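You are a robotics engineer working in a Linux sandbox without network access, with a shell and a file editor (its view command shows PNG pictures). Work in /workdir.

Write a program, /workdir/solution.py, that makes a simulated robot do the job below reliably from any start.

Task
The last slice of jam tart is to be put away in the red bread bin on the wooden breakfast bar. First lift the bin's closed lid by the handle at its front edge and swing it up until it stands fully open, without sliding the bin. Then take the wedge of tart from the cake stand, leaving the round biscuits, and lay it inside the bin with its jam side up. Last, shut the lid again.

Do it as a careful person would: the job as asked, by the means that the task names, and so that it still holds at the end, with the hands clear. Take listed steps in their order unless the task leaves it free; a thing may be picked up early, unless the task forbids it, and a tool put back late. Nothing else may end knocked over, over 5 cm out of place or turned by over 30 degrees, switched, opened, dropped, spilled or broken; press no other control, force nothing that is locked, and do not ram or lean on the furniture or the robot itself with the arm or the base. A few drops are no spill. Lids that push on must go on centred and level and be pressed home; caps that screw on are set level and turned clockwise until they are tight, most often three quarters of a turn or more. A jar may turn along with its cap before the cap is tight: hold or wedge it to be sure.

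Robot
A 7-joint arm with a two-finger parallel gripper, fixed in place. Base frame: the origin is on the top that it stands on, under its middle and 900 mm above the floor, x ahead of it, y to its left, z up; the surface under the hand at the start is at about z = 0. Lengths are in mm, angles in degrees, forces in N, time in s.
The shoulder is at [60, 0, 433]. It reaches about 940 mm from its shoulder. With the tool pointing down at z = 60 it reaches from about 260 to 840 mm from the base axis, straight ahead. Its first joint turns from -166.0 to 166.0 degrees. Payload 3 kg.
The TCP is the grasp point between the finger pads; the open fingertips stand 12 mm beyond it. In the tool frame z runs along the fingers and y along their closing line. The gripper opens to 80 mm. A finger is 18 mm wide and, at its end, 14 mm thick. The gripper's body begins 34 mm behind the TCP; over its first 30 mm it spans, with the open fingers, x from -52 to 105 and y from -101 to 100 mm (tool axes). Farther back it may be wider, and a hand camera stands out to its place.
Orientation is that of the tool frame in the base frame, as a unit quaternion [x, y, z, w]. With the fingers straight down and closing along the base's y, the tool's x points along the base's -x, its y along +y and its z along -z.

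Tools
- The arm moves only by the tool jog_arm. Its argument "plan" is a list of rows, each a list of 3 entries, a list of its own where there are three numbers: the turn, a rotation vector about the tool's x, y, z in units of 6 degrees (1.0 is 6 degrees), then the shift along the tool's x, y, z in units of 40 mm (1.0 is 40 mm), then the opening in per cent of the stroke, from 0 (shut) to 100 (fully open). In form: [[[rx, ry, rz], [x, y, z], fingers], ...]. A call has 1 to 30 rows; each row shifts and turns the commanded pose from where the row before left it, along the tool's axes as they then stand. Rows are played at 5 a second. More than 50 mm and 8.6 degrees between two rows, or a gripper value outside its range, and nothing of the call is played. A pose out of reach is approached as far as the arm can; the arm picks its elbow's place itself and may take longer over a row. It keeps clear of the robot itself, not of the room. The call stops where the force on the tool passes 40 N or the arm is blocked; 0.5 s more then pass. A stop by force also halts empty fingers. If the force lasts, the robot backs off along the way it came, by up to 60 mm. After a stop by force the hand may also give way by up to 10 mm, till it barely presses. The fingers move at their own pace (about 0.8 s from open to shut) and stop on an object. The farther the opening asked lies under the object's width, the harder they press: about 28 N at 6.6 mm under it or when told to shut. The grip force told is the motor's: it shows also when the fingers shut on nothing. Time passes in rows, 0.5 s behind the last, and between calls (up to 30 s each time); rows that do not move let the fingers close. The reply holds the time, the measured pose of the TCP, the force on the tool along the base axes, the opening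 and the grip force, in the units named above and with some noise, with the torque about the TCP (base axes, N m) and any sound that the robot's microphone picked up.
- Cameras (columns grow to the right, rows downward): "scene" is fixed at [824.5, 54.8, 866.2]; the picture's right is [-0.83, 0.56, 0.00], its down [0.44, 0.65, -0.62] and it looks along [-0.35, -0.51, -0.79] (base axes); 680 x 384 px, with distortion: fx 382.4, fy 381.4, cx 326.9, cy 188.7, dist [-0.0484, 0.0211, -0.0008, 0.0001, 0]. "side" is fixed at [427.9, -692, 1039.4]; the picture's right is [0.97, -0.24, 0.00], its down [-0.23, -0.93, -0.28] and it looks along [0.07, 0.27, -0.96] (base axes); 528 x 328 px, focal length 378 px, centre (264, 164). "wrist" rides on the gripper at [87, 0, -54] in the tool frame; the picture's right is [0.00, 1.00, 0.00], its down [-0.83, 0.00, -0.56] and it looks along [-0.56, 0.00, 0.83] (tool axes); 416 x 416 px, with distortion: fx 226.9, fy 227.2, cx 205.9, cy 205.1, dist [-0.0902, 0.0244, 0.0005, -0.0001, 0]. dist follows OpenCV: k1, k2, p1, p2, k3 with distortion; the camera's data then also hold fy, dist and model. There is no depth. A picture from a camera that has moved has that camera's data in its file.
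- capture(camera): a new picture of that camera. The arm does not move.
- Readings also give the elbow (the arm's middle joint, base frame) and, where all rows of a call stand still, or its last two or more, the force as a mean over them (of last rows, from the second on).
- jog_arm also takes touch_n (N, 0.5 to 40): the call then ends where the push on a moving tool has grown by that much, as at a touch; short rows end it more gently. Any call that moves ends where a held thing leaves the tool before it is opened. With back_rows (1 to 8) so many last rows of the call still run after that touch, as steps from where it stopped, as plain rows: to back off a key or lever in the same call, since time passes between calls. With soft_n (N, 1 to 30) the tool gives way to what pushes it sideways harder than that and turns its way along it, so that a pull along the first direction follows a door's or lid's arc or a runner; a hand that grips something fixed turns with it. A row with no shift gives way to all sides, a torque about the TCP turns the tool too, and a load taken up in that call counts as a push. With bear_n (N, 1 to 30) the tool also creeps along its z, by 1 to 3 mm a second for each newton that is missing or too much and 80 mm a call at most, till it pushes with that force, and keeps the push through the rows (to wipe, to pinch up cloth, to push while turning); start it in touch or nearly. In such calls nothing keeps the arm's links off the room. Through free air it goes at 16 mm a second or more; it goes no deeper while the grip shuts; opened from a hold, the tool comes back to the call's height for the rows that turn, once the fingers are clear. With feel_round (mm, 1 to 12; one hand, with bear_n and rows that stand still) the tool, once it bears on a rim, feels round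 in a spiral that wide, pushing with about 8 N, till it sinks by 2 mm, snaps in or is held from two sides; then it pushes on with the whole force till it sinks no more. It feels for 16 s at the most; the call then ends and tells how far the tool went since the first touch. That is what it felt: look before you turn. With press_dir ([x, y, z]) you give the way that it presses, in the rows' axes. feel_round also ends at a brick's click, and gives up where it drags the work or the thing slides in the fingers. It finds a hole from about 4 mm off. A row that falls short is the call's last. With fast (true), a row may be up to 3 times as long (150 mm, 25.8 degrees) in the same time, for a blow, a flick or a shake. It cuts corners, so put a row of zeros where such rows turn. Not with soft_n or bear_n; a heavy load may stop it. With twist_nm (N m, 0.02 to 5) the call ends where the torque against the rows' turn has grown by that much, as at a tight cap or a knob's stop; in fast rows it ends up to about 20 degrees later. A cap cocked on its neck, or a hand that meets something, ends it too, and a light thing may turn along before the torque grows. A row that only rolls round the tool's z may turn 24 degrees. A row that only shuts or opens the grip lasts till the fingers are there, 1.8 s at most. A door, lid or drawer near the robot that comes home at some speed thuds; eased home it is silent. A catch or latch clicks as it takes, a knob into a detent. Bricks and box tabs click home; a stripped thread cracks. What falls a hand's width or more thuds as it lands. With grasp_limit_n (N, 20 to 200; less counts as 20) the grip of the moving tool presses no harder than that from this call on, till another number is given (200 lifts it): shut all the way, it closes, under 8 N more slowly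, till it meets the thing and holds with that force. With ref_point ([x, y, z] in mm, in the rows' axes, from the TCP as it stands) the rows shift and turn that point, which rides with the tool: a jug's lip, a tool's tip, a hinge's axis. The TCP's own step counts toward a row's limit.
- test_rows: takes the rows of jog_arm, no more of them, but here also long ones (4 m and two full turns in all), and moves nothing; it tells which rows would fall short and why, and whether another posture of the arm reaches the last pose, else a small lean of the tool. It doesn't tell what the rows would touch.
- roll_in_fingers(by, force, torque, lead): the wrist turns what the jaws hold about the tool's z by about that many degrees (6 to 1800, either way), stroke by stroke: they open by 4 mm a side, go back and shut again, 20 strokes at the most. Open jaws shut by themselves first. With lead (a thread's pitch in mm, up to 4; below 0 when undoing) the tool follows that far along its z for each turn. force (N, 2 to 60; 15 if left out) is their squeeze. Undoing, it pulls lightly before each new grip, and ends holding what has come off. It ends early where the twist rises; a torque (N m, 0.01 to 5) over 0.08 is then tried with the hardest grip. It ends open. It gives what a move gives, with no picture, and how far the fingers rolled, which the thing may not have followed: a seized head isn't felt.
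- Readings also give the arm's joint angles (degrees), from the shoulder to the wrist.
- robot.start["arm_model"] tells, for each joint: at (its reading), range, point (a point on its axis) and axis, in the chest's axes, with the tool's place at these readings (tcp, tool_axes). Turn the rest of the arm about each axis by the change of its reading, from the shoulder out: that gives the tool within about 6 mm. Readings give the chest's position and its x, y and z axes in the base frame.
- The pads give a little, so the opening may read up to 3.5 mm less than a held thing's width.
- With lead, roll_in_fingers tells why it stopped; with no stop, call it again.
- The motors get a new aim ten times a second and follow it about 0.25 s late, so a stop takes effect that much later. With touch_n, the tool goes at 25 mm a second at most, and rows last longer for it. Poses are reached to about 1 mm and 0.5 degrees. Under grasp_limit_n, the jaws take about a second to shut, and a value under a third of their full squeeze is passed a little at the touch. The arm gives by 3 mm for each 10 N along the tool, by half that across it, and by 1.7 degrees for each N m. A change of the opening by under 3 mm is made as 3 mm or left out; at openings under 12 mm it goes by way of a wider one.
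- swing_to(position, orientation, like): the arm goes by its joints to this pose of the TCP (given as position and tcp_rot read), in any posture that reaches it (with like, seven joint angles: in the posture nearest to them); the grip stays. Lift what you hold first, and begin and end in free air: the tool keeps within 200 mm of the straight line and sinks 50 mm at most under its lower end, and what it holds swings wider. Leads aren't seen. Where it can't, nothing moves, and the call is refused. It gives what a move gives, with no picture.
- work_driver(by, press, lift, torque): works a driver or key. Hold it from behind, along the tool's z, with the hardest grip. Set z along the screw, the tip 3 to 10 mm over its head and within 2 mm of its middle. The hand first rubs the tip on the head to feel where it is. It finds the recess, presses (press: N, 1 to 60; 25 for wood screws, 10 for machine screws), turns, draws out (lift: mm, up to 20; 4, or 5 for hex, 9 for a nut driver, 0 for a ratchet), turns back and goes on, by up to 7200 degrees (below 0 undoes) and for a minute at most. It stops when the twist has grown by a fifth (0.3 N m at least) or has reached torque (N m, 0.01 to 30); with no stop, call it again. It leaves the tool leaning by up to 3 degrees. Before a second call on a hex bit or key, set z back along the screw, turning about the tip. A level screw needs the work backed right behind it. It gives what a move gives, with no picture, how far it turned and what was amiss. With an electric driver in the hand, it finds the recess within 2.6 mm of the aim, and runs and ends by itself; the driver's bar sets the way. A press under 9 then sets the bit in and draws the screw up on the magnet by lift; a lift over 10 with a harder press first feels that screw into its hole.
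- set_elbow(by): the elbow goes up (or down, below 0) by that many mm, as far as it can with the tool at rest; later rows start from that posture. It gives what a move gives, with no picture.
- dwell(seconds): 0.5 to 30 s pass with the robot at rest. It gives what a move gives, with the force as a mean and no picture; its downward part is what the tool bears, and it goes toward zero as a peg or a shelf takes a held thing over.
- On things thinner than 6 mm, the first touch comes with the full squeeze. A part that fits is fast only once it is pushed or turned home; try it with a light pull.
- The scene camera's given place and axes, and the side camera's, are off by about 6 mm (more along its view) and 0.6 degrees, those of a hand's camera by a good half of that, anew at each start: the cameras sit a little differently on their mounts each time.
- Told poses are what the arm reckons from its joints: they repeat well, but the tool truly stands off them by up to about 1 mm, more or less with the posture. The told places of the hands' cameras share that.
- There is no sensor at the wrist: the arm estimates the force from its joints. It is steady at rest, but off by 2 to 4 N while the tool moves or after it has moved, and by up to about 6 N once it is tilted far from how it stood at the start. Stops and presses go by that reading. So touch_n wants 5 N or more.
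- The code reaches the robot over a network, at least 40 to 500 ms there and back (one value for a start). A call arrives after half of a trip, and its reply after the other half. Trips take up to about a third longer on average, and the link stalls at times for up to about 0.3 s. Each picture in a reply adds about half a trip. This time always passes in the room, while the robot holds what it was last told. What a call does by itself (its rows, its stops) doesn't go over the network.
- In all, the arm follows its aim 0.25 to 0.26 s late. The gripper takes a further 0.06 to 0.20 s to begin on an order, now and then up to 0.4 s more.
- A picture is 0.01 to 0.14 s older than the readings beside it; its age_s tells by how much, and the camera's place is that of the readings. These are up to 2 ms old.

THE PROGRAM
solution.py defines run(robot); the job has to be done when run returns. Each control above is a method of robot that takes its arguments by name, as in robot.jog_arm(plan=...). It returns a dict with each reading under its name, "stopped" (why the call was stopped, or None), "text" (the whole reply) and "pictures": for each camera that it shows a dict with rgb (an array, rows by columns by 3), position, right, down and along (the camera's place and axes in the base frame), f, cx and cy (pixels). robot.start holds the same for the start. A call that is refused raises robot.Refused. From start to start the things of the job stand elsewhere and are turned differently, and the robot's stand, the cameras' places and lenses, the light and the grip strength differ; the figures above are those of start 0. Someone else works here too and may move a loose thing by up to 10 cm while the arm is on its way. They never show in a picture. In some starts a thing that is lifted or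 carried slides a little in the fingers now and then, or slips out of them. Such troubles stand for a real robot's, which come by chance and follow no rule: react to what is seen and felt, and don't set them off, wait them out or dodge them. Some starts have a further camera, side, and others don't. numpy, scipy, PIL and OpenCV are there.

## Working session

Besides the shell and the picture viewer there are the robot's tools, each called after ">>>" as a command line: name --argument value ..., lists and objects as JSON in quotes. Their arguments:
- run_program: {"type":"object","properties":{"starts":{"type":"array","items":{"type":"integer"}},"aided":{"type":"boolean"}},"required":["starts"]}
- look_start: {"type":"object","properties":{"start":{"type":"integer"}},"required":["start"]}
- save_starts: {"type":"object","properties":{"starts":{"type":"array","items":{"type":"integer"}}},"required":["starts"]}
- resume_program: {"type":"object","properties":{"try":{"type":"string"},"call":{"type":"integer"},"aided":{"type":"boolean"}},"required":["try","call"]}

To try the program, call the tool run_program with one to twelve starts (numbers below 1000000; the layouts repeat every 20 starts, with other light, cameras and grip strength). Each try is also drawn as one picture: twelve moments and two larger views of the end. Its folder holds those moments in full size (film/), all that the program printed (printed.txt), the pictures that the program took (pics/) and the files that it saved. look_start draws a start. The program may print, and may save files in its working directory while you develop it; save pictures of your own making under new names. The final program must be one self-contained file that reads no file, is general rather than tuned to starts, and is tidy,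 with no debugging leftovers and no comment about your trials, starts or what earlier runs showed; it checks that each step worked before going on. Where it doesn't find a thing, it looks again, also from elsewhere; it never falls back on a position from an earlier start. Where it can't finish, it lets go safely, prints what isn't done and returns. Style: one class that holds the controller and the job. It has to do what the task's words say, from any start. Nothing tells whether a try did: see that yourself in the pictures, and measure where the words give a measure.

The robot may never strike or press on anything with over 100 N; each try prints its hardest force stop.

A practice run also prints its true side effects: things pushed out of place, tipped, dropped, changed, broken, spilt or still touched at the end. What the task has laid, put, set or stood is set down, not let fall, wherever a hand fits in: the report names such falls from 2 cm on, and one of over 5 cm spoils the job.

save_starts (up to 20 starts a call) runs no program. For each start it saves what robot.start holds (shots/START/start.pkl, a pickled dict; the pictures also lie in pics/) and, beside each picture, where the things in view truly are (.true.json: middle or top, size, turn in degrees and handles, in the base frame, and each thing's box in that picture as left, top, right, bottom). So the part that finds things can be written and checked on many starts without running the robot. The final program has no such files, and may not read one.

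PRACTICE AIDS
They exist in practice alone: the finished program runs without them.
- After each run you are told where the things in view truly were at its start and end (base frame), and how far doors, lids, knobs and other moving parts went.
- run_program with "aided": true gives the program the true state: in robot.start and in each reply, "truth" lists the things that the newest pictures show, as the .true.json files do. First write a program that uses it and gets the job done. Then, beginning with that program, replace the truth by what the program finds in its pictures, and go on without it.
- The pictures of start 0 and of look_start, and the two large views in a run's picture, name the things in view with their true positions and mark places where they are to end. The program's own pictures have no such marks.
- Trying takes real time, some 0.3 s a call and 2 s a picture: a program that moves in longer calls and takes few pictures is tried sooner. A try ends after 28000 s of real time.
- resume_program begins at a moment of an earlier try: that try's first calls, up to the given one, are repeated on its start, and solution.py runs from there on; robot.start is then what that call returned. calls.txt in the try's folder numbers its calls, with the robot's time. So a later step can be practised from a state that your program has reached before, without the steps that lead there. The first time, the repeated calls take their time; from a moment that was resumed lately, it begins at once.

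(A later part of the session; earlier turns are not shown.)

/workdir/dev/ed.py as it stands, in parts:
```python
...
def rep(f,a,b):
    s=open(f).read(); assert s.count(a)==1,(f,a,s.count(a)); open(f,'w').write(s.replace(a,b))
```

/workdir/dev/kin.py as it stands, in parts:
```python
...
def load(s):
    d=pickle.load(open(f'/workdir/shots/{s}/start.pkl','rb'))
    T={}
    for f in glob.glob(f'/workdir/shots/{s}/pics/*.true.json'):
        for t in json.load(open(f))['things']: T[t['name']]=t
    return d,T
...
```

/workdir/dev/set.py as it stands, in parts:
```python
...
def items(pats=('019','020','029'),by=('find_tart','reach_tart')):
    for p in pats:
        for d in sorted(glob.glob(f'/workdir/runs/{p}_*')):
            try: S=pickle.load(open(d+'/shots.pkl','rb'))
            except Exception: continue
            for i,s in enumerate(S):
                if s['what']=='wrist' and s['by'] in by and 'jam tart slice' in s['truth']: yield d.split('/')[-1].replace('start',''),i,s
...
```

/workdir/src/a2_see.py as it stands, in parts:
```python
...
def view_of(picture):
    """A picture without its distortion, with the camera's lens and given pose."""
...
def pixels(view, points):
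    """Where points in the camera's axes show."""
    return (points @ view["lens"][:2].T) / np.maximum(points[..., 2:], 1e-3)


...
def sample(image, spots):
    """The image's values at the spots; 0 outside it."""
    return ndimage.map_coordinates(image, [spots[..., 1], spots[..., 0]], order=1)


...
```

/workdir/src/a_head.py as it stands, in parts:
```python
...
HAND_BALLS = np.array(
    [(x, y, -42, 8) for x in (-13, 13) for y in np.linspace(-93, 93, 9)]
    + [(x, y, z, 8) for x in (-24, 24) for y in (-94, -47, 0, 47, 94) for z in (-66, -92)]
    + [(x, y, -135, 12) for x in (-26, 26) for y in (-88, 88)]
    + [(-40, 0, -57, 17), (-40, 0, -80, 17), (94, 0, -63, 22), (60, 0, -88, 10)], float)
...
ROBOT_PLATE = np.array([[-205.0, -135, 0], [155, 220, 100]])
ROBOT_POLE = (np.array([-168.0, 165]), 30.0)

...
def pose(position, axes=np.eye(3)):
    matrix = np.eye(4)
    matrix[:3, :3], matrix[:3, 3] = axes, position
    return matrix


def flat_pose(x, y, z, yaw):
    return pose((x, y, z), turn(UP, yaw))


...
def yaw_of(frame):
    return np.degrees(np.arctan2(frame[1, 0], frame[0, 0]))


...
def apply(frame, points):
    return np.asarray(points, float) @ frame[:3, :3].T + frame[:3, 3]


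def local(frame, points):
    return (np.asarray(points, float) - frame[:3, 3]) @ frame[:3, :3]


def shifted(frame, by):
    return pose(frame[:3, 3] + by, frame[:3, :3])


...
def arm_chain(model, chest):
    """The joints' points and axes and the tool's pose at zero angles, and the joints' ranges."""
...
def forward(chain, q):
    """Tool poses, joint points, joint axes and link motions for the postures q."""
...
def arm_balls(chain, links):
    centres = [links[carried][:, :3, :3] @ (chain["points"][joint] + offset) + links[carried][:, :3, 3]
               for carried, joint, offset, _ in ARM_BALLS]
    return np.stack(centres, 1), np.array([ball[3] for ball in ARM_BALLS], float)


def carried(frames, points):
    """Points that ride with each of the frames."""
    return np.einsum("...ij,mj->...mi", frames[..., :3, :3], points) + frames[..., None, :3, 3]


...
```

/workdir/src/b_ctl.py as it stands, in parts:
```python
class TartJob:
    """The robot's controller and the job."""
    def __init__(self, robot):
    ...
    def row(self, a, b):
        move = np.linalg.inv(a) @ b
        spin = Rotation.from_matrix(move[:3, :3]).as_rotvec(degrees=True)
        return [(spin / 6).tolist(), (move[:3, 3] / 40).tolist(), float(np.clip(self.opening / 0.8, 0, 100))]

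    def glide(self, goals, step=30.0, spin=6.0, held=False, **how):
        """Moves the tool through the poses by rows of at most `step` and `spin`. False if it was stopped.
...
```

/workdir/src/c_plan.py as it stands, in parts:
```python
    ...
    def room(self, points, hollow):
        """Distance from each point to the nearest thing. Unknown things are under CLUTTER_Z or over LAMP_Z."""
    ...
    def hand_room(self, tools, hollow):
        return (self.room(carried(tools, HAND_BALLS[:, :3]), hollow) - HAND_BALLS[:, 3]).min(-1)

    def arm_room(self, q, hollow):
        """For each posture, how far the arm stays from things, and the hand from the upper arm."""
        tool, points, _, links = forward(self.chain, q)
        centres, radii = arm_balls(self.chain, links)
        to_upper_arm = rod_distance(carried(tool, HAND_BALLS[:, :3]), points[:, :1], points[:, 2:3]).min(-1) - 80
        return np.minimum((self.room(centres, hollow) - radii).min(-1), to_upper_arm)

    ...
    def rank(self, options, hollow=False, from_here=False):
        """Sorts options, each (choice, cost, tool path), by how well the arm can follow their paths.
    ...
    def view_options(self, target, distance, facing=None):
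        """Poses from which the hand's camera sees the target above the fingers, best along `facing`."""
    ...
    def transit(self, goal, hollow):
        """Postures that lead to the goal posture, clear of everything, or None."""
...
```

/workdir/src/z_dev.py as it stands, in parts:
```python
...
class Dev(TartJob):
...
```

View /tmp/v.png

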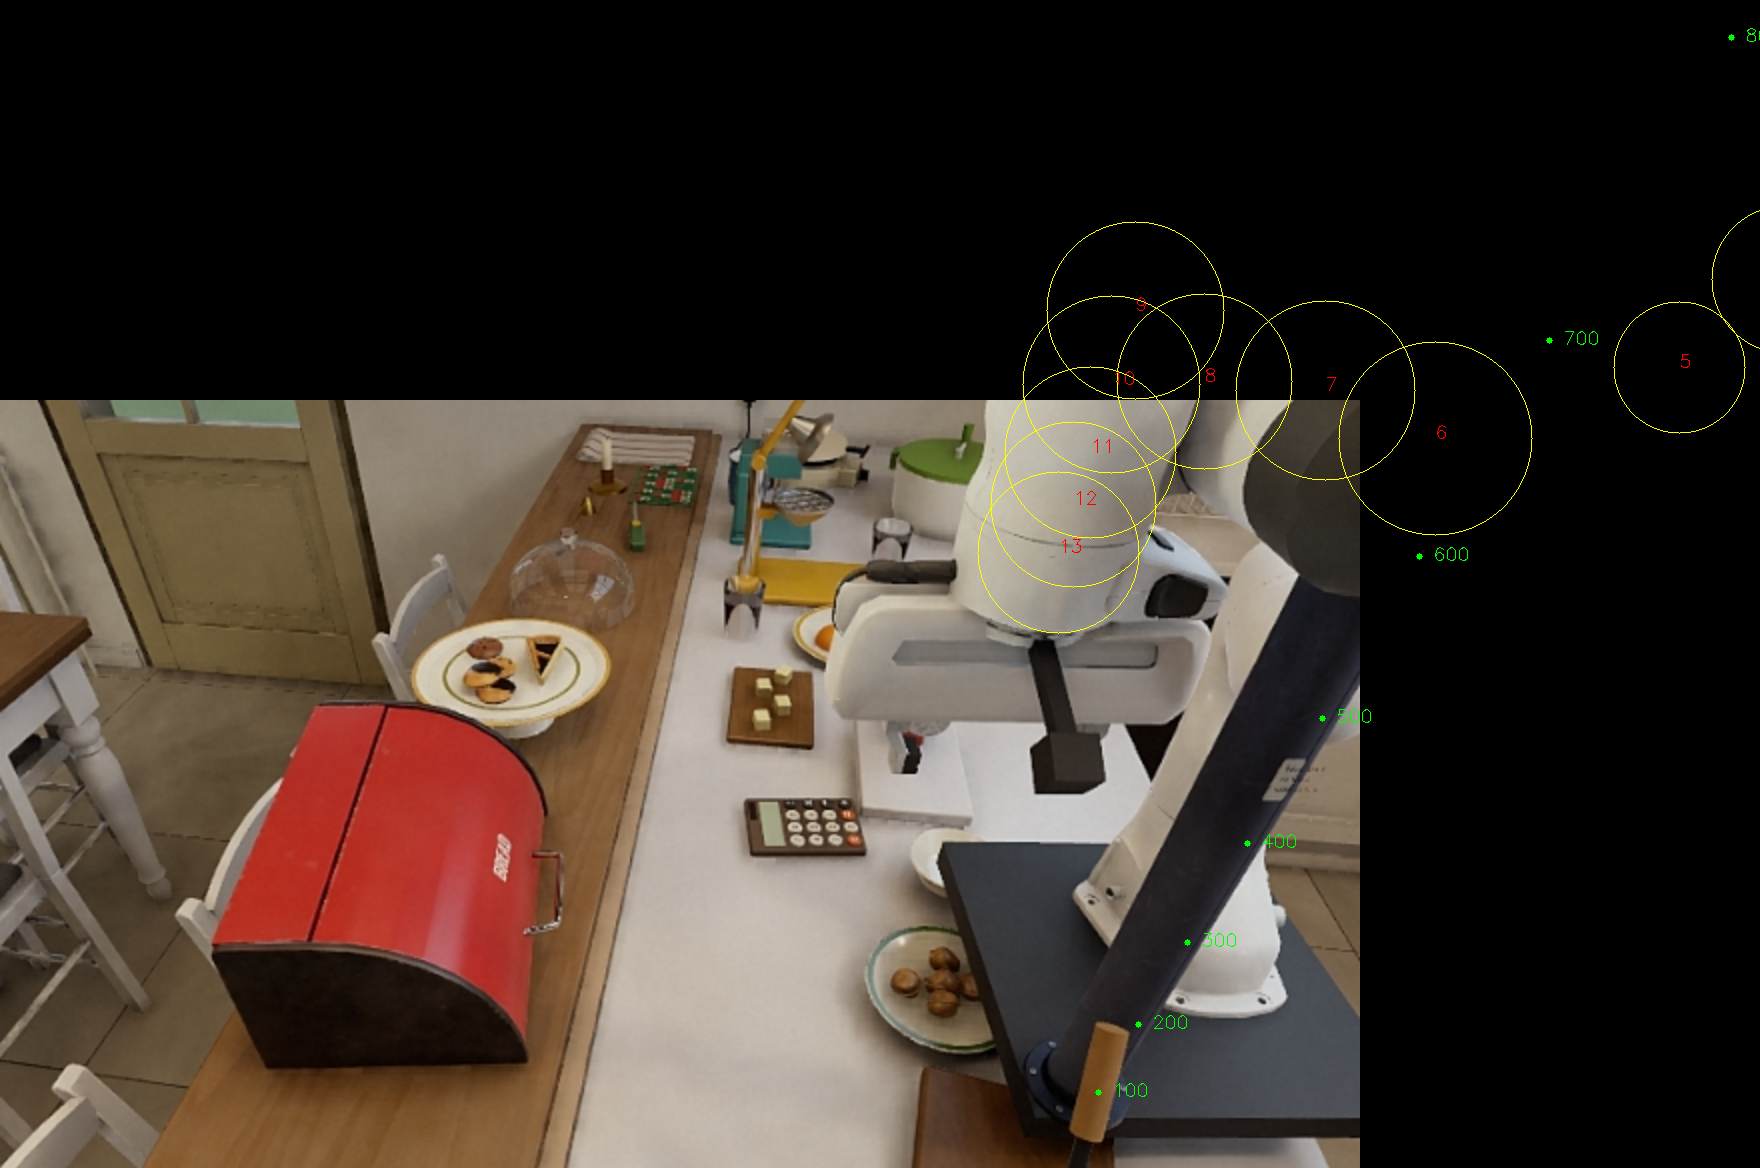

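View /workdir/runs/062_start242/film.png

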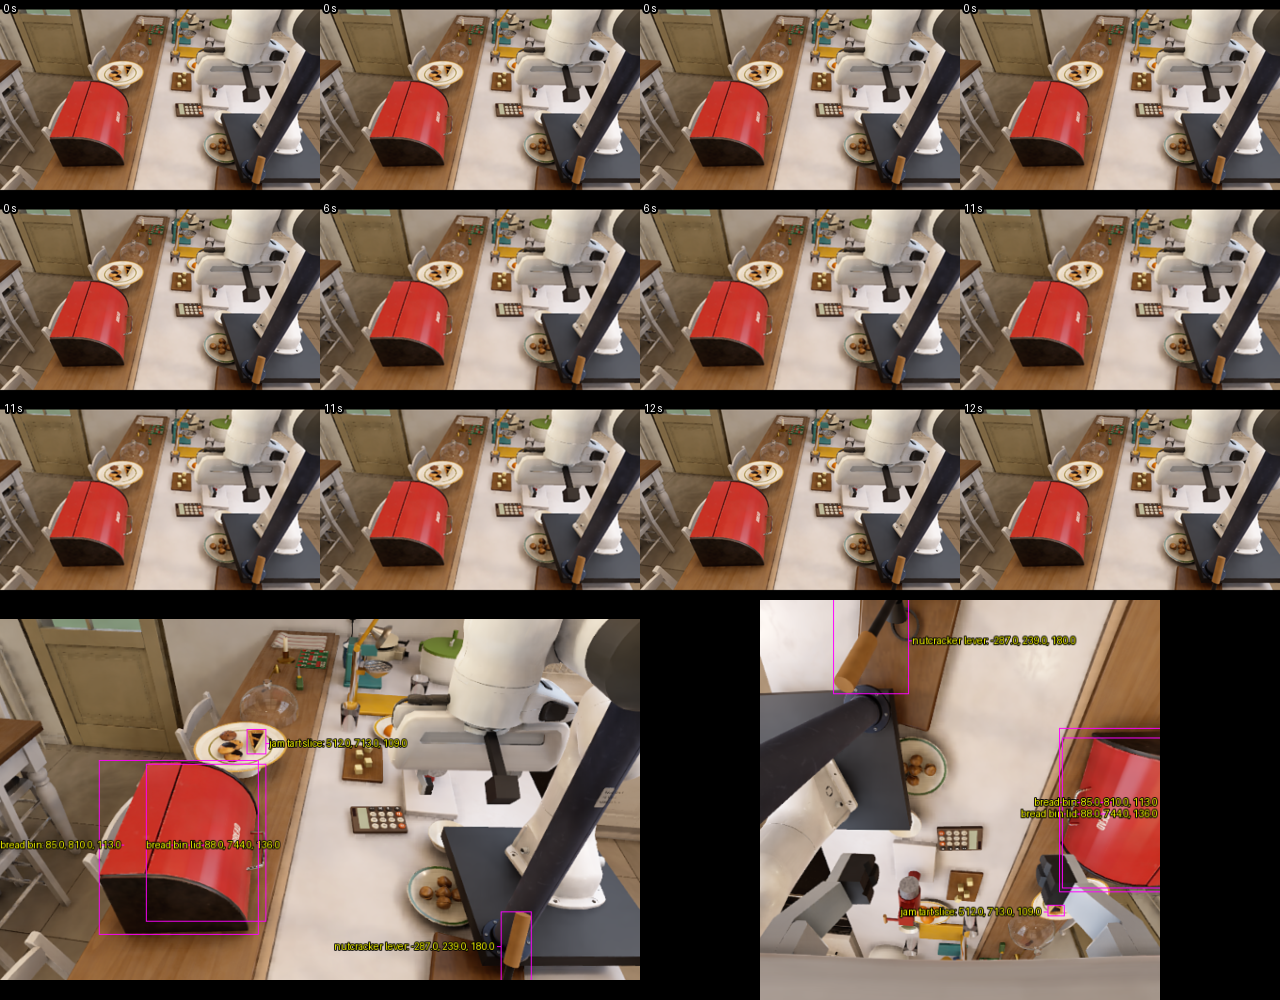

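```bash
cd /workdir; cat buildr.sh; cat src/z_res.py; cat src/r9.py; cat src/z_dev.py; cat src/y_run.py; python3 -c "
import pickle
d=pickle.load(open('shots/242/start.pkl','rb')); print(d['text'] if 'text' in d else d.keys())"
```

```text
#!/bin/sh
cd /workdir && cat src/a_head.py src/a2_see.py src/b_ctl.py src/c_plan.py src/d_look.py src/e_job.py src/z_dev.py src/z_res.py src/$1.py > solution.py

def resumed(robot, folder, cls=None):
    """dev only: a job that goes on from a moment of an earlier try"""
    import re
    cls = cls or Dev
    S = pickle.load(open(f'/workdir/runs/{folder}/shots.pkl', 'rb'))
    st = pickle.load(open('/workdir/shots/%d/start.pkl' % (int(folder.split('start')[1]) % 20), 'rb'))
    now = robot.start
    class R:
        start = st
    job = cls.__new__(cls); job.__init__(R); job.robot = robot
    s = [s for s in S if s['by'] == 'reach_tart'][-1]
    job.camera, job.mount, job.bin, job.stand, job.tart, job.lid = s['camera'], s['mount'], s['bin'], s['stand'], s['tart'], s['lid']
    job.pad_views = [0] * 9
    job.note(robot.dwell(seconds=0.5)); job.opening = job.gap - 0.3
    return job
def run(robot):
    job = Dev.__new__(Dev); job.__init__(robot)
    job.survey(with_stand=True); job.study_bin()
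    side = np.sign(local(job.bin, job.stand)[1])
    job.look_from_above(apply(job.bin, (370, side * 260, 0)), 320); v = job.look()
    a, b = [np.array(job.truth[f'calculator key {k}']['centre']) for k in (8, 5)]
    c = np.array(job.truth['calculator key 9']['centre'])
    mid = (a + c) / 2 + 1.15 * (a - b); yaw = np.degrees(np.arctan2(*(c - a)[1::-1]))
    for flip in (0, 180):
        job.jam_up = False; g = flat_pose(*mid[:2], 0, yaw + flip)
        job.tart = upright(fit_tart([v], False, g, LYING_FLAT)[0], 0); x = local(job.bin, job.tart[:3, 3])[0]
        keep = []; real = globals()['fit_tart']
        globals()['fit_tart'] = lambda *a: (keep.append(real(*a)), keep[-1])[1]
        ok = TartJob.measure_tart(job, v); globals()['fit_tart'] = real
        print('x', round(x), ok, [round(k[1], 2) for k in keep], job.tart is None)


import pickle, time, traceback
np.set_printoptions(precision=1, suppress=True, linewidth=200)
SK = flat_pose(0, 1.55, 0, -1.9)
class Dev(TartJob):
    truth = {}
    shots = []
    clock = 0
    def note(self, reply):
        super().note(reply); self.force = np.array(reply.get('mean force', reply['ft_force']), float); self.text = reply.get('text', ''); self.clock = reply.get('clock', 0)
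        for t in reply.get('truth', []): self.truth[t['name']] = t
        if self.stopped: self.say('   stop:', self.stopped[:50], 'F', self.force)
        if 'sound' in self.text.lower() or 'heard' in self.text.lower(): self.say('   text:', self.text[-160:])
    def say(self, *a):
        with open('log.txt', 'a') as f: print(f'{self.clock:.0f}', *a, file=f)
    def look(self, camera='wrist'):
        cap = self.robot.capture; keep = {}
        r = cap(camera=camera)
        for t in r.get('truth', []): self.truth[t['name']] = t
        class R:
            def capture(s, camera): return r
        robot, self.robot = self.robot, R()
        try: view = super().look(camera)
        finally: self.robot = robot
        self.shots.append(dict(what=camera, by=traceback.extract_stack()[-2].name, pic=r['pictures'][camera], tool=self.tool, gap=self.gap, squeeze=self.squeeze, camera=self.camera, mount=self.mount, bin=self.bin, tart=self.tart, jam_up=self.jam_up, lid=self.lid, stand=self.stand, clock=self.clock,
                               truth={k: v for k, v in self.truth.items() if k.startswith(('bread', 'jam', 'cake'))}))
        return view
    def tb(self):
        if 'bread bin' not in self.truth: return None
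        piv = self.truth['bread bin lid']['pivot']; return flat_pose(piv[0], piv[1], 0, self.truth['bread bin']['yaw'] - 90)
    def tt(self):
        t = self.truth.get('jam tart slice'); return t and flat_pose(*t['centre'][:2], t['centre'][2] - 8.5, t['yaw']) @ (SK if t['tilt'] < 90 else flat_pose(0, -1.55, 0, 1.9))
    def err(self, F, T):
        if T is None or F is None: return ''
        d = np.linalg.inv(T) @ F; return np.array([*d[:3, 3], yaw_of(d)])
    def see_bin(self, view):
        old = self.bin; ok = super().see_bin(view)
        self.say(f'#{len(self.shots)-1} bin', ok, 'lid', round(self.lid, 1), 'd', self.err(self.bin, old)[[0, 1, 3]], 'err', self.err(self.bin, self.tb()), self.truth.get('bread bin lid', {}).get('now', '')); return ok
    def see_tart(self, view):
        old = self.tart; ok = super().see_tart(view)
        self.say(f'#{len(self.shots)-1} tart', ok, *(('sh', round(fit_tart([view], self.jam_up, self.tart, (2, 2, .5, .1, .1, 2))[1], 2), 'up' if self.jam_up else 'DOWN', 'd', self.err(self.tart, old), 'err', self.err(self.tart, self.tt())) if ok else ())); return ok
    def see_held(self, taken, pinch=BALANCE):
        tip, sag, m = super().see_held(taken, pinch); t = self.truth.get('jam tart slice', {})
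        self.say(f'#{len(self.shots)-1} held', tip, round(sag, 1), 'm', round(m, 2), f'{self.gap}/{self.squeeze}', 'tilt', t.get('tilt', ''), 'slid', self.err(self.tool @ taken, self.tt())); return tip, sag, m
    def measure_tart(self, view):
        ok = super().measure_tart(view); t = self.truth.get('jam tart slice', {})
        if self.tart is None: self.say('measured False, among others'); return ok
        self.say('measured', ok, local(self.bin, self.tart[:3, 3]), 'head', round(wrap(yaw_of(self.tart) - yaw_of(self.bin))), 'up', np.degrees(self.tart[2, :2]), 'true tilt', t.get('tilt'), 'err', self.err(self.tart, self.tt())); return ok
    def has_tart(self):
        ok = super().has_tart()
        if not ok: self.say('LOST at', self.tool[:3, 3])
        return ok
    def reach_tart(self, grip):
        ok = super().reach_tart(grip); self.say('reach', ok); return ok
    def take_up(self, options, hollow=False):
        c = super().take_up(options, hollow)
        if c is None: self.say('NO OPTION', traceback.extract_stack()[-2].name)
        elif isinstance(c, list): self.say('rake' if len(c) == 5 else 'rake/tip', local(self.bin, c[-3][:3, 3]), local(self.bin, c[-2][:3, 3]), 'lean', round(np.degrees(np.arccos(-c[2][2, 2]))))
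        elif isinstance(c, tuple) and len(c) == 5: self.say('hold', c)
        elif isinstance(c, tuple): self.say('grip', -np.sign(c[0][0, 0]), round(np.degrees(np.arcsin(c[0][0, 2]))), np.round(c[1]))
        return c
    def note_lid(self, hold):
        super().note_lid(hold); self.say(' lid', round(self.lid, 1), 'F', self.force, f'{self.gap}/{self.squeeze}')
    def pinch_tart(self, width, enough):
        self.trace = []; ok = super().pinch_tart(width, enough)
        T = self.tt(); self.say('pinch', ok, 'W', round(width, 1), 'asked', round(self.opening, 1), 'hand', '' if T is None else local(T, self.tool[:3, 3]), ' '.join(self.trace)); self.trace = None; return ok
    trace = None
    def wait(self, seconds):
        super().wait(seconds)
        if self.trace is not None: self.trace.append(f'{self.gap}/{self.squeeze}')
    def fingers(self, opening):
        super().fingers(opening)
        if self.trace is not None: self.trace.append(f'[{opening:.1f}] {self.gap}/{self.squeeze}')
    def swing(self, goal):
        ok = super().swing(goal); d = np.degrees(self.q - goal)
        if not ok or abs(d).max() > 8: self.say('swing', ok, d, self.stopped)
        return ok
    def in_reach(self, goals):
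        ok = super().in_reach(goals)
        if not ok: self.say('not in reach')
        return ok

def run(robot):
    job = Dev.__new__(Dev); job.__init__(robot)
    try: job.run()
    finally:
        job.say('mount', job.mount[:3, 3], Rotation.from_matrix(job.mount[:3, :3]).as_rotvec(degrees=True))
        pickle.dump(job.shots, open('shots.pkl', 'wb'))


def run(robot):
    TartJob(robot).run()
clock: 0.0
position: [-168.0, 345.9, 475.0]
tcp_rot: [0.0, 1.0, 0.0, 0.0]
ft_force: [0.0, 0.0, 0.0]
moment: [0.0, 0.0, 0.0]
finger_gap: 80.0
finger_force: 0.1
joint angles: [65.5, -40.2, 48.2, 136.2, 29.8, 75.3, 97.7]
elbow: [-62.8, -122.2, 709.9]
chest position: [0.1, -0.2, 432.9]
chest axes: [[1.0, 0.0, 0.0], [0.0, 1.0, 0.0], [0.0, 0.0, 1.0]]
```

```bash
cd /workdir; cat > src/r10.py <<'E'
def run(robot):
    job = Dev.__new__(Dev); job.__init__(robot)
    for d in [(30,0,0),(150,0,0),(400,0,0),(-30,0,0),(-150,0,0),(0,30,0),(0,150,0),(0,-30,0),(0,-120,0),(0,-180,0),(0,0,60),(0,0,-100)]:
        r = robot.test_rows(plan=[job.row(job.tool, shifted(job.tool, np.array(d,float)))]); print(d, r['text'][:400].replace('\n',' | '))
    print(robot.dwell(seconds=1)['text'])
E
./buildr.sh r10
```

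```text
(no output)
```

>>> run_program --starts '[242]'

```text
start 242: the program ran to its end; ended at 5 s after 13 calls; force stops 0; side effects: none; picture: runs/064_start242/film.png
truly, at the start (base frame, mm): bread bin lid middle [88.0, 744.0, 136.0], turned to -0.0 degrees (shut 0.0, open 78.0); jam tart slice middle [512.0, 713.0, 109.0], turned 5.0 degrees; bread bin middle [85.0, 810.0, 113.0], turned 3.0 degrees; nutcracker lever middle [-287.0, 239.0, 180.0], turned to 0.1 degrees (shut 0.0, open 55.0)
truly, at the end (base frame, mm): bread bin lid middle [88.0, 744.0, 136.0], turned to -0.0 degrees (shut 0.0, open 78.0); jam tart slice middle [512.0, 713.0, 109.0], turned 5.0 degrees; bread bin middle [85.0, 810.0, 113.0], turned 3.0 degrees; nutcracker lever middle [-287.0, 239.0, 180.0], turned to 0.1 degrees (shut 0.0, open 55.0)
truly, parts that move: bread bin lid turns from 0 (shut) to 78 (open) degrees: -0 at the start, -0 to -0 on the way, -0 at the end; nutcracker lever turns from 0 (shut) to 55 (open) degrees: 0.1 at the start, 0.1 to 0.1 on the way, 0.1 at the end
(30, 0, 0) every row is in reach
(150, 0, 0) would fall short: row 1 (row 1: the arm would meet the robot's body; short by 29.0 mm and 0.0 degrees; another posture of the arm reaches the last pose)
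(400, 0, 0) would fall short: row 1 (row 1: the arm would meet the robot's body; short by 279.0 mm and 0.0 degrees; another posture of the arm reaches the last pose)
(-30, 0, 0) every row is in reach
(-150, 0, 0) every row is in reach
(0, 30, 0) every row is in reach
(0, 150, 0) every row is in reach
(0, -30, 0) would fall short: row 1 (row 1: the arm would meet the robot's body; short by 10.0 mm and 0.0 degrees; no clear posture reaches the last pose from here; it does with the tool turned by [-15.0, 0.0, 0.0] degrees about the base axes)
(0, -120, 0) would fall short: row 1 (row 1: the arm would meet the robot's body; short by 100.0 mm and 0.0 degrees; no clear posture reaches the last pose from here)
(0, -180, 0) would fall short: row 1 (row 1: the arm would meet the robot's body; short by 172.0 mm and 0.0 degrees; no clear posture reaches the last pose from here)
(0, 0, 60) every row is in reach
(0, 0, -100) every row is in reach
clock: 5.0
position: [-168.0, 345.9, 475.0]
tcp_rot: [0.0, 1.0, 0.0, 0.0]
ft_force: [-0.1, -0.1, 0.2]
mean force: [-0.12, -0.07, 0.11]
moment: [-0.03, -0.04, 0.01]
finger_gap: 80.0
finger_force: 0.1
joint angles: [65.5, -40.2, 48.2, 136.2, 29.8, 75.3, 97.7]
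elbow: [-62.8, -122.2, 709.9]
chest position: [0.1, -0.2, 432.9]
chest axes: [[1.0, 0.0, 0.0], [0.0, 1.0, 0.0], [0.0, 0.0, 1.0]]
```

```bash
cd /workdir; cat > src/r10.py <<'E'
def run(robot):
    job = Dev.__new__(Dev); job.__init__(robot)
    def show(tag):
        tools,pts,_,links=forward(job.chain,job.q[None]); c,r=arm_balls(job.chain,links)
        print(tag, job.tool[:3,3], 'q', np.degrees(job.q), 'F', job.force, job.stopped, 'balls', c[0,3:8,:2].round().tolist())
    home = job.tool
    for d in [(10,0,0),(20,0,0),(40,0,0),(70,0,0),(100,0,0),(100,60,0),(100,120,0)]:
        job.glide([shifted(home, np.array(d,float))], step=4, touch_n=8); show(d)
E
./buildr.sh r10
```

```text
(no output)
```

>>> run_program --starts '[242]' --aided true

```text
start 242: the program ran to its end; ended at 21 s after 7 calls; force stops 0; side effects: none; picture: runs/065_start242/film.png
truly, at the start (base frame, mm): bread bin lid middle [88.0, 744.0, 136.0], turned to -0.0 degrees (shut 0.0, open 78.0); jam tart slice middle [512.0, 713.0, 109.0], turned 5.0 degrees; bread bin middle [85.0, 810.0, 113.0], turned 3.0 degrees; nutcracker lever middle [-287.0, 239.0, 180.0], turned to 0.1 degrees (shut 0.0, open 55.0)
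truly, at the end (base frame, mm): bread bin lid middle [88.0, 744.0, 136.0], turned to -0.0 degrees (shut 0.0, open 78.0); jam tart slice middle [512.0, 713.0, 109.0], turned 5.0 degrees; bread bin middle [85.0, 810.0, 113.0], turned 3.0 degrees; nutcracker lever middle [-287.0, 239.0, 180.0], turned to 0.1 degrees (shut 0.0, open 55.0)
truly, parts that move: bread bin lid turns from 0 (shut) to 78 (open) degrees: -0 at the start, -0 to -0 on the way, -0 at the end; nutcracker lever turns from 0 (shut) to 55 (open) degrees: 0.1 at the start, 0.1 to 0.1 on the way, 0.1 at the end
(10, 0, 0) [-158.4  346.4  475. ] q [ 65.5 -40.7  47.1 137.   29.6  75.4  96.6] F [-2.6  0.5 -0.8] None balls [[-121.0, 28.0], [-169.0, 91.0], [-217.0, 163.0], [-227.0, 249.0], [-168.0, 256.0]]
(20, 0, 0) [-147.6  345.4  474.3] q [ 65.7 -41.4  45.9 138.   29.4  75.4  95.4] F [-2.4  1.1 -0.3] None balls [[-117.0, 26.0], [-164.0, 90.0], [-211.0, 163.0], [-219.0, 250.0], [-159.0, 255.0]]
(40, 0, 0) [-128.1  345.6  475.5] q [ 60.9 -45.4  46.8 139.   32.1  77.8  90.2] F [-2.1 -0.6  0.3] None balls [[-127.0, 22.0], [-167.0, 91.0], [-207.0, 169.0], [-208.0, 257.0], [-148.0, 257.0]]
(70, 0, 0) [-97.8 346.  474.7] q [ 51.1 -53.4  49.3 140.3  37.8  82.8  80.4] F [-1.9 -0.7 -0.9] None balls [[-152.0, 24.0], [-180.0, 99.0], [-206.0, 184.0], [-191.0, 272.0], [-132.0, 262.0]]
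(100, 0, 0) [-67.9 346.1 474.6] q [ 41.4 -61.4  50.8 141.   43.   88.7  70.6] F [-2.3 -0.1 -0.2] None balls [[-176.0, 37.0], [-191.0, 116.0], [-202.0, 205.0], [-172.0, 289.0], [-115.0, 270.0]]
(100, 60, 0) [-68.2 389.9 474.5] q [ 13.5 -84.8  55.8 131.7  61.9 110.9  54.8] F [-0.4 -0.6 -1. ] None balls [[-248.0, 134.0], [-243.0, 211.0], [-233.0, 295.0], [-185.0, 364.0], [-135.0, 329.0]]
(100, 120, 0) [-68.6 465.8 474.9] q [  1.8 -82.2  60.6 119.6  67.5 110.8  55.9] F [-1.1 -0.8 -1.1] None balls [[-244.0, 207.0], [-240.0, 283.0], [-232.0, 368.0], [-184.0, 437.0], [-135.0, 404.0]]
```

>>> save_starts --starts '[1002,1022,1042,1062,1082,1102,1122,1142,1162,1182,1010,1030,1050,1070,1090,1110,1130,1150,1170,1190]'

```text
shots/1002: start.pkl, pics/000_scene.true.json, pics/000_wrist.true.json, pics/000_side.true.json
shots/1022: start.pkl, pics/000_scene.true.json, pics/000_wrist.true.json, pics/000_side.true.json
shots/1042: start.pkl, pics/000_scene.true.json, pics/000_wrist.true.json, pics/000_side.true.json
shots/1062: start.pkl, pics/000_scene.true.json, pics/000_wrist.true.json, pics/000_side.true.json
shots/1082: start.pkl, pics/000_scene.true.json, pics/000_wrist.true.json, pics/000_side.true.json
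shots/1102: start.pkl, pics/000_scene.true.json, pics/000_wrist.true.json, pics/000_side.true.json
shots/1122: start.pkl, pics/000_scene.true.json, pics/000_wrist.true.json, pics/000_side.true.json
shots/1142: start.pkl, pics/000_scene.true.json, pics/000_wrist.true.json, pics/000_side.true.json
shots/1162: start.pkl, pics/000_scene.true.json, pics/000_wrist.true.json, pics/000_side.true.json
shots/1182: start.pkl, pics/000_scene.true.json, pics/000_wrist.true.json, pics/000_side.true.json
shots/1010: start.pkl, pics/000_scene.true.json, pics/000_wrist.true.json, pics/000_side.true.json
shots/1030: start.pkl, pics/000_scene.true.json, pics/000_wrist.true.json, pics/000_side.true.json
shots/1050: start.pkl, pics/000_scene.true.json, pics/000_wrist.true.json, pics/000_side.true.json
shots/1070: start.pkl, pics/000_scene.true.json, pics/000_wrist.true.json, pics/000_side.true.json
shots/1090: start.pkl, pics/000_scene.true.json, pics/000_wrist.true.json, pics/000_side.true.json
shots/1110: start.pkl, pics/000_scene.true.json, pics/000_wrist.true.json, pics/000_side.true.json
shots/1130: start.pkl, pics/000_scene.true.json, pics/000_wrist.true.json, pics/000_side.true.json
shots/1150: start.pkl, pics/000_scene.true.json, pics/000_wrist.true.json, pics/000_side.true.json
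shots/1170: start.pkl, pics/000_scene.true.json, pics/000_wrist.true.json, pics/000_side.true.json
shots/1190: start.pkl, pics/000_scene.true.json, pics/000_wrist.true.json, pics/000_side.true.json
```

```bash
cd /workdir/dev; cat > full.py <<'E'
exec(open('/workdir/dev/pt.py').read().split("if __name__")[0])
def full(s):
    d,T=load(s); p=TartJob.__new__(TartJob); p.chain=arm_chain(d['arm_model'],np.array(d['chest position'])); p.q=np.radians(d['joint angles'])
    piv=T['bread bin lid']['pivot']; p.bin=flat_pose(piv[0],piv[1],0,T['bread bin']['yaw']-90); p.tart=None; p.jam_up=True; p.lid=0
    st=[v for k,v in T.items() if k.startswith('cake')]
    p.stand=np.array([*st[0]['centre'][:2],100.]) if st else None
    p.tool=pose(d['position'],Rotation.from_quat(d['tcp_rot']).as_matrix()); p.camera=np.linalg.inv(p.tool)@view_of(d['pictures']['wrist'])['eye']
    return p
import os
ALL=sorted(int(x) for x in os.listdir('/workdir/shots'))
E
cat > pt13.py <<'E'
exec(open('/workdir/dev/full.py').read())
for s in sorted(ALL,key=lambda s:(s%20,s)):
    if len(sys.argv)>1 and str(s%20) not in sys.argv[1:]: continue
    p=full(s)
    tools,pts,_,links=forward(p.chain,p.q[None]); c,r=arm_balls(p.chain,links)
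    rr=(p.room(c,False)-r)[0]; i=rr.argmin()
    R=p.rank(p.view_options(apply(p.bin,(70,0,130)),420,-p.bin[:3,:3]@(0.55,0,0.83)))
    m=p.transit(R[0][1][0],False)
    print(s,'q',np.degrees(p.q),'tcp',p.tool[:3,3],'bin',p.bin[:2,3],round(yaw_of(p.bin)),'hand',p.hand_room(tools,False),'arm',p.arm_room(p.q[None],False),i,'transit',None if m is None else len(m))
E
python3 pt13.py 2 10
```

```text
2 q [ 65. -25.  35. 134.  15.  68.  92.] tcp [-51. 428. 470.] bin [ 82. 854.] -87 hand [155.] arm [5.] 4 transit 2
242 q [ 66. -40.  48. 136.  30.  75.  98.] tcp [-168.  346.  475.] bin [ 82. 854.] -87 hand [51.] arm [-14.] 5 transit None
1002 q [ 49.  -8.  54. 133.   8.  52.  97.] tcp [-53. 482. 375.] bin [ 82. 854.] -87 hand [203.] arm [36.] 2 transit 2
1022 q [ 78. -11.  33. 122.   6.  67. 108.] tcp [-136.  466.  473.] bin [ 82. 854.] -87 hand [168.] arm [6.] 2 transit 2
1042 q [ 61. -36.  56. 136.  31.  69. 100.] tcp [-191.  364.  442.] bin [ 82. 854.] -87 hand [66.] arm [-26.] 4 transit None
1062 q [ 89. -19. -32. 129. -11.  67.  62.] tcp [340. 373. 472.] bin [ 82. 854.] -87 hand [196.] arm [8.] 2 transit 2
1082 q [ 77. -24.  28. 148.  13.  54.  95.] tcp [-47. 394. 385.] bin [ 82. 854.] -87 hand [127.] arm [13.] 5 transit 2
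1102 q [ 67. -18.   2. 138.   1.  60.  68.] tcp [222. 413. 432.] bin [ 82. 854.] -87 hand [180.] arm [15.] 2 transit 2
1122 q [ 47. -46.  57. 132.  38.  80.  86.] tcp [-146.  384.  475.] bin [ 82. 854.] -87 hand [87.] arm [-35.] 4 transit None
1142 q [ 92. -16.  17. 146.   6.  50. 105.] tcp [-83. 405. 366.] bin [ 82. 854.] -87 hand [120.] arm [13.] 5 transit 2
1162 q [  29.   67.  112.  138.  -58.   87. -189.] tcp [-189.  346.  400.] bin [ 82. 854.] -87 hand [49.] arm [21.] 6 transit 2
1182 q [ 61. -17.  40. 136.  13.  57.  93.] tcp [-43. 452. 408.] bin [ 82. 854.] -87 hand [180.] arm [27.] 2 transit 2
10 q [ 58. -13.  49. 125.  11.  64. 102.] tcp [-111.  472.  449.] bin [388. 793.] -133 hand [173.] arm [9.] 4 transit 2
1010 q [ 51. -16.  45. 125.  12.  68.  90.] tcp [-19. 485. 473.] bin [388. 793.] -133 hand [198.] arm [10.] 2 transit 2
1030 q [ 64. -14.   2. 141.   0.  52.  65.] tcp [245. 408. 383.] bin [389. 793.] -133 hand [228.] arm [29.] 2 transit 2
1050 q [ 58. -22.   1. 139.   0.  63.  59.] tcp [276. 364. 450.] bin [389. 793.] -133 hand [226.] arm [12.] 2 transit 2
1070 q [ 64. -21.  26. 146.  12.  54.  82.] tcp [ 52. 416. 383.] bin [389. 793.] -133 hand [107.] arm [33.] 2 transit 2
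1090 q [ 70. -35.   1. 148.   1.  67.  71.] tcp [174. 341. 455.] bin [389. 793.] -133 hand [162.] arm [24.] 2 transit 2
1110 q [ 50. -32.   2. 144.   1.  68.  51.] tcp [292. 298. 468.] bin [389. 793.] -133 hand [197.] arm [16.] 2 transit 2
1130 q [ 41.  -9.  62. 129.  10.  56.  97.] tcp [-64. 494. 397.] bin [389. 793.] -133 hand [120.] arm [31.] 2 transit 2
1150 q [ 66. -23.   2. 143.   1.  60.  68.] tcp [213. 385. 427.] bin [389. 793.] -133 hand [205.] arm [18.] 2 transit 2
1170 q [ 46. -13.  61. 130.  13.  58. 100.] tcp [-109.  472.  405.] bin [389. 793.] -133 hand [129.] arm [11.] 4 transit 2
1190 q [ 40. -14.  63. 119.  13.  68.  98.] tcp [-102.  498.  472.] bin [389. 793.] -133 hand [196.] arm [13.] 2 transit 2
```

```bash
cd /workdir/dev; cat > pole3.py <<'E'
exec(open('/workdir/dev/full.py').read())
from PIL import Image
def plan_view(p,Q,size=450,sc=0.45):
    im=np.full((size,size,3),255,np.uint8)
    def pp(x): return (int(size/2+sc*x[0]),int(size*0.6-sc*x[1]))
    cv2.circle(im,pp(ROBOT_POLE[0]),int(sc*ROBOT_POLE[1]),(0,0,0),-1); cv2.circle(im,pp((60,0)),int(sc*70),(150,150,150),-1)
    for q in Q:
        tools,pts,_,links=forward(p.chain,q[None]); c,r=arm_balls(p.chain,links)
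        cv2.line(im,pp(pts[0,0]),pp(pts[0,2]),(0,0,255),3)
        for x,rr in zip(c[0],r): cv2.circle(im,pp(x),int(sc*rr),(255,0,0),1)
        for x in carried(tools,HAND_BALLS[:,:3])[0]: cv2.circle(im,pp(x),3,(0,150,0),1)
    return im
if __name__=='__main__':
    S=list(map(int,sys.argv[1:])); W=Image.new('RGB',(450+680,450*len(S)))
    for i,s in enumerate(S):
        p=full(s); d,_=load(s); print(s,d['ft_force'],d['elbow'])
        W.paste(Image.fromarray(plan_view(p,[p.q])),(0,450*i)); W.paste(Image.fromarray(d['pictures']['scene']['rgb']),(450,450*i))
    W.save('/tmp/v.png')
E
python3 pole3.py 1042 1122 1162
```

```text
1042 [0.0, 0.0, 0.0] [-70.0, -94.9, 717.1]
1122 [0.0, 0.0, 0.0] [-124.9, -96.0, 683.9]
1162 [0.0, 0.0, 0.0] [266.9, 201.0, 587.0]
```

View /tmp/v.png

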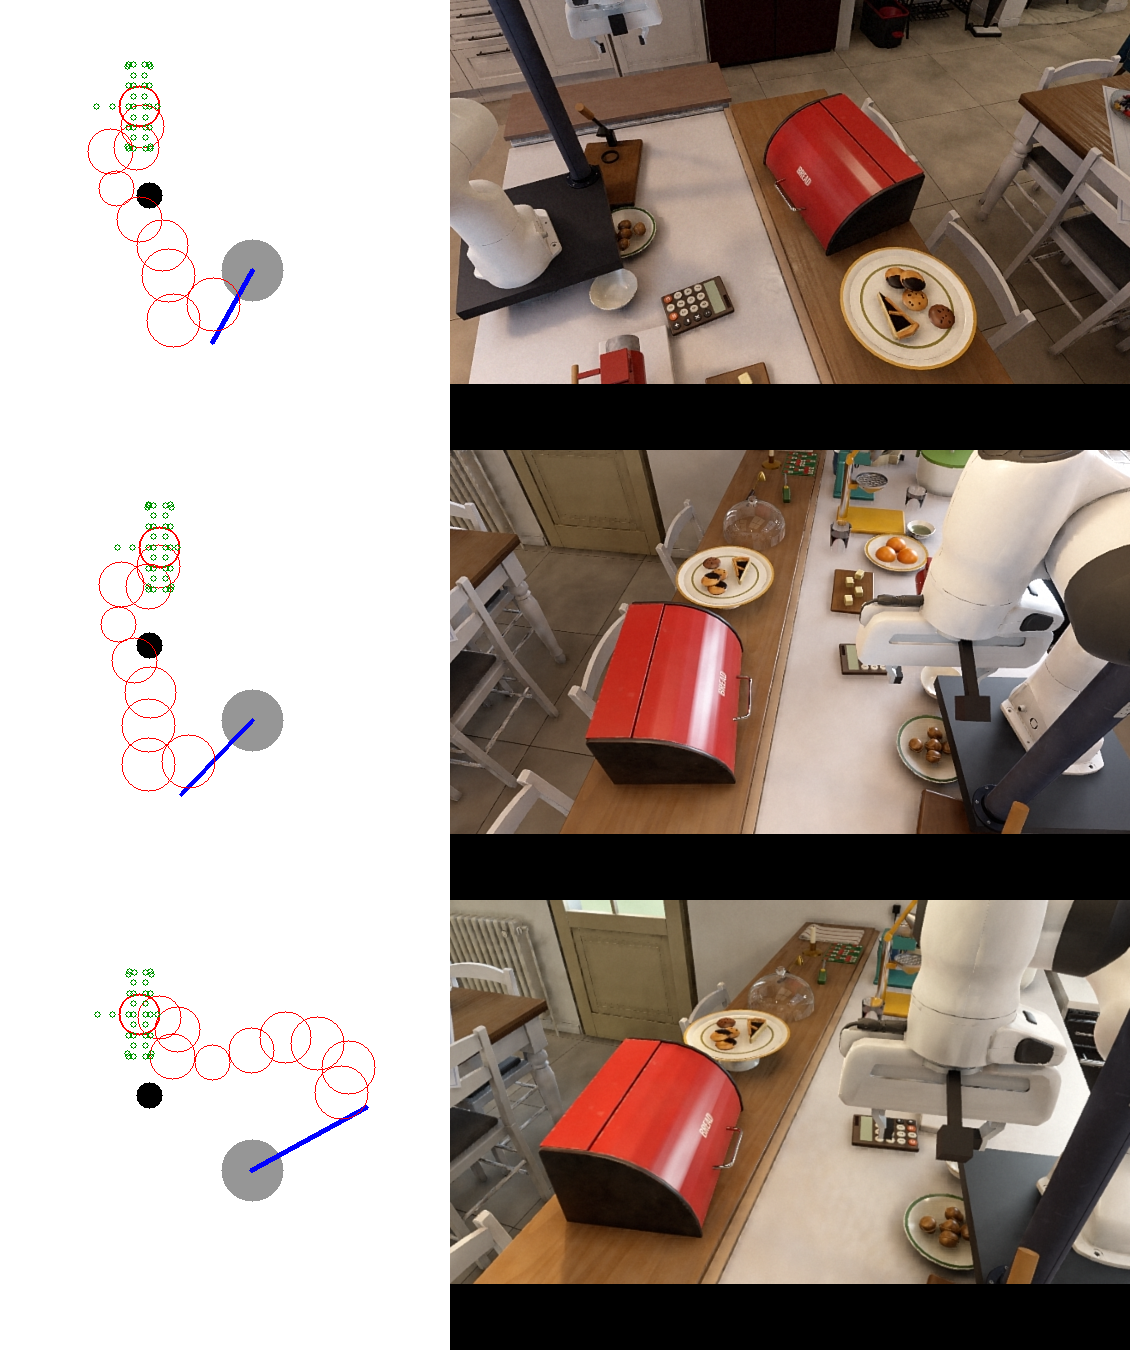

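```bash
cd /workdir/dev; cat > pole4.py <<'E'
exec(open('/workdir/dev/full.py').read())
V=[]
for s in ALL:
    d,_=load(s)
    for cam in ('scene','side'):
        if cam in d['pictures']:
            v=view_of(d['pictures'][cam]); g=cv2.GaussianBlur(np.log(d['pictures'][cam]['rgb'].mean(-1).astype(np.float32)+10),(0,0),1); V.append((s,cam,v,g))
zs=np.arange(160,700,10.)
def score(x,y,r,v,g):
    e=v['eye'][:2,3]; dd=np.array([x,y])-e; n=np.array([-dd[1],dd[0],0])/np.linalg.norm(dd)
    C=np.c_[np.full(len(zs),x),np.full(len(zs),y),zs]; out=0
    P=np.stack([C+k*n for k in (r+4,r-4,-r+4,-r-4)]); L=local(v['eye'],P); px=pixels(v,L)
    ok=((L[...,2]>50)&(px[...,0]>0)&(px[...,0]<g.shape[1]-1)&(px[...,1]>0)&(px[...,1]<g.shape[0]-1)).all(0)
    if ok.sum()<12: return None
    S=sample(g,px); return (S[0]-S[1]-S[2]+S[3])[ok].mean()
V=[w for w in V if score(-160,175,25,*w[2:]) is not None]; print(len(V))
R=[(np.mean([score(x,y,r,*w[2:]) or 0 for w in V]),x,y,r) for x in range(-180,-140,3) for y in range(156,200,3) for r in (20,23,26,29)]
print(sorted(R)[::-1][:5])
E
python3 pole4.py; python3 -c "
import pickle
d=pickle.load(open('/workdir/shots/242/start.pkl','rb')); print(d.keys()); print(d['arm_model'].keys())"
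```

```text
25
[(np.float32(0.53499854), -162, 180, 26), (np.float32(0.5320232), -159, 177, 23), (np.float32(0.5250002), -162, 180, 23), (np.float32(0.5193714), -159, 180, 23), (np.float32(0.5170789), -162, 177, 26)]
dict_keys(['stopped', 'text', 'clock', 'position', 'tcp_rot', 'ft_force', 'moment', 'finger_gap', 'finger_force', 'joint angles', 'elbow', 'chest position', 'chest axes', 'pictures', 'arm_model'])
dict_keys(['at', 'range', 'point', 'axis', 'slides', 'tcp', 'tool_axes'])
```

```bash
cd /workdir; cat dev/ed.py; cat > /tmp/e.py <<'E'
import sys; sys.path.insert(0,'/workdir/dev')
from ed import *
rep('a_head','ROBOT_POLE = (np.array([-168.0, 165]), 30.0)','ROBOT_POLE = (np.array([-160.0, 180]), 26.0)')
E
python3 /tmp/e.py; grep -n ROBOT_POLE src/*.py; cd dev; python3 pt13.py 2 10
```

```text
def sub(f,a,b,new):
    s=open(f).read(); i=s.index(a); j=s.index(b,i) if b else len(s); open(f,'w').write(s[:i]+new+s[j:])
def rep(f,a,b):
    s=open(f).read(); assert s.count(a)==1,(f,a,s.count(a)); open(f,'w').write(s.replace(a,b))
src/a_head.py:103:ROBOT_POLE = (np.array([-168.0, 165]), 30.0)
src/a_head.py:310:    pole = np.linalg.norm(points[..., :2] - ROBOT_POLE[0], axis=-1) - ROBOT_POLE[1]
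2 q [ 65. -25.  35. 134.  15.  68.  92.] tcp [-51. 428. 470.] bin [ 82. 854.] -87 hand [155.] arm [5.] 4 transit 2
242 q [ 66. -40.  48. 136.  30.  75.  98.] tcp [-168.  346.  475.] bin [ 82. 854.] -87 hand [51.] arm [-14.] 5 transit None
1002 q [ 49.  -8.  54. 133.   8.  52.  97.] tcp [-53. 482. 375.] bin [ 82. 854.] -87 hand [203.] arm [36.] 2 transit 2
1022 q [ 78. -11.  33. 122.   6.  67. 108.] tcp [-136.  466.  473.] bin [ 82. 854.] -87 hand [168.] arm [6.] 2 transit 2
1042 q [ 61. -36.  56. 136.  31.  69. 100.] tcp [-191.  364.  442.] bin [ 82. 854.] -87 hand [66.] arm [-26.] 4 transit None
1062 q [ 89. -19. -32. 129. -11.  67.  62.] tcp [340. 373. 472.] bin [ 82. 854.] -87 hand [196.] arm [8.] 2 transit 2
1082 q [ 77. -24.  28. 148.  13.  54.  95.] tcp [-47. 394. 385.] bin [ 82. 854.] -87 hand [127.] arm [13.] 5 transit 2
1102 q [ 67. -18.   2. 138.   1.  60.  68.] tcp [222. 413. 432.] bin [ 82. 854.] -87 hand [180.] arm [15.] 2 transit 2
1122 q [ 47. -46.  57. 132.  38.  80.  86.] tcp [-146.  384.  475.] bin [ 82. 854.] -87 hand [87.] arm [-35.] 4 transit None
1142 q [ 92. -16.  17. 146.   6.  50. 105.] tcp [-83. 405. 366.] bin [ 82. 854.] -87 hand [120.] arm [13.] 5 transit 2
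1162 q [  29.   67.  112.  138.  -58.   87. -189.] tcp [-189.  346.  400.] bin [ 82. 854.] -87 hand [49.] arm [21.] 6 transit 2
1182 q [ 61. -17.  40. 136.  13.  57.  93.] tcp [-43. 452. 408.] bin [ 82. 854.] -87 hand [180.] arm [27.] 2 transit 2
10 q [ 58. -13.  49. 125.  11.  64. 102.] tcp [-111.  472.  449.] bin [388. 793.] -133 hand [173.] arm [9.] 4 transit 2
1010 q [ 51. -16.  45. 125.  12.  68.  90.] tcp [-19. 485. 473.] bin [388. 793.] -133 hand [198.] arm [10.] 2 transit 2
1030 q [ 64. -14.   2. 141.   0.  52.  65.] tcp [245. 408. 383.] bin [389. 793.] -133 hand [228.] arm [29.] 2 transit 2
1050 q [ 58. -22.   1. 139.   0.  63.  59.] tcp [276. 364. 450.] bin [389. 793.] -133 hand [226.] arm [12.] 2 transit 2
1070 q [ 64. -21.  26. 146.  12.  54.  82.] tcp [ 52. 416. 383.] bin [389. 793.] -133 hand [107.] arm [33.] 2 transit 2
1090 q [ 70. -35.   1. 148.   1.  67.  71.] tcp [174. 341. 455.] bin [389. 793.] -133 hand [162.] arm [24.] 2 transit 2
1110 q [ 50. -32.   2. 144.   1.  68.  51.] tcp [292. 298. 468.] bin [389. 793.] -133 hand [197.] arm [16.] 2 transit 2
1130 q [ 41.  -9.  62. 129.  10.  56.  97.] tcp [-64. 494. 397.] bin [389. 793.] -133 hand [120.] arm [31.] 2 transit 2
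1150 q [ 66. -23.   2. 143.   1.  60.  68.] tcp [213. 385. 427.] bin [389. 793.] -133 hand [205.] arm [18.] 2 transit 2
1170 q [ 46. -13.  61. 130.  13.  58. 100.] tcp [-109.  472.  405.] bin [389. 793.] -133 hand [129.] arm [11.] 4 transit 2
1190 q [ 40. -14.  63. 119.  13.  68.  98.] tcp [-102.  498.  472.] bin [389. 793.] -133 hand [196.] arm [13.] 2 transit 2Traceback (most recent call last):
  File "/tmp/e.py", line 3, in <module>
    rep('a_head','ROBOT_POLE = (np.array([-168.0, 165]), 30.0)','ROBOT_POLE = (np.array([-160.0, 180]), 26.0)')
    ~~~^^^^^^^^^^^^^^^^^^^^^^^^^^^^^^^^^^^^^^^^^^^^^^^^^^^^^^^^^^^^^^^^^^^^^^^^^^^^^^^^^^^^^^^^^^^^^^^^^^^^^^^^
  File "/workdir/dev/ed.py", line 4, in rep
    s=open(f).read(); assert s.count(a)==1,(f,a,s.count(a)); open(f,'w').write(s.replace(a,b))
      ~~~~^^^
FileNotFoundError: [Errno 2] No such file or directory: 'a_head'
```

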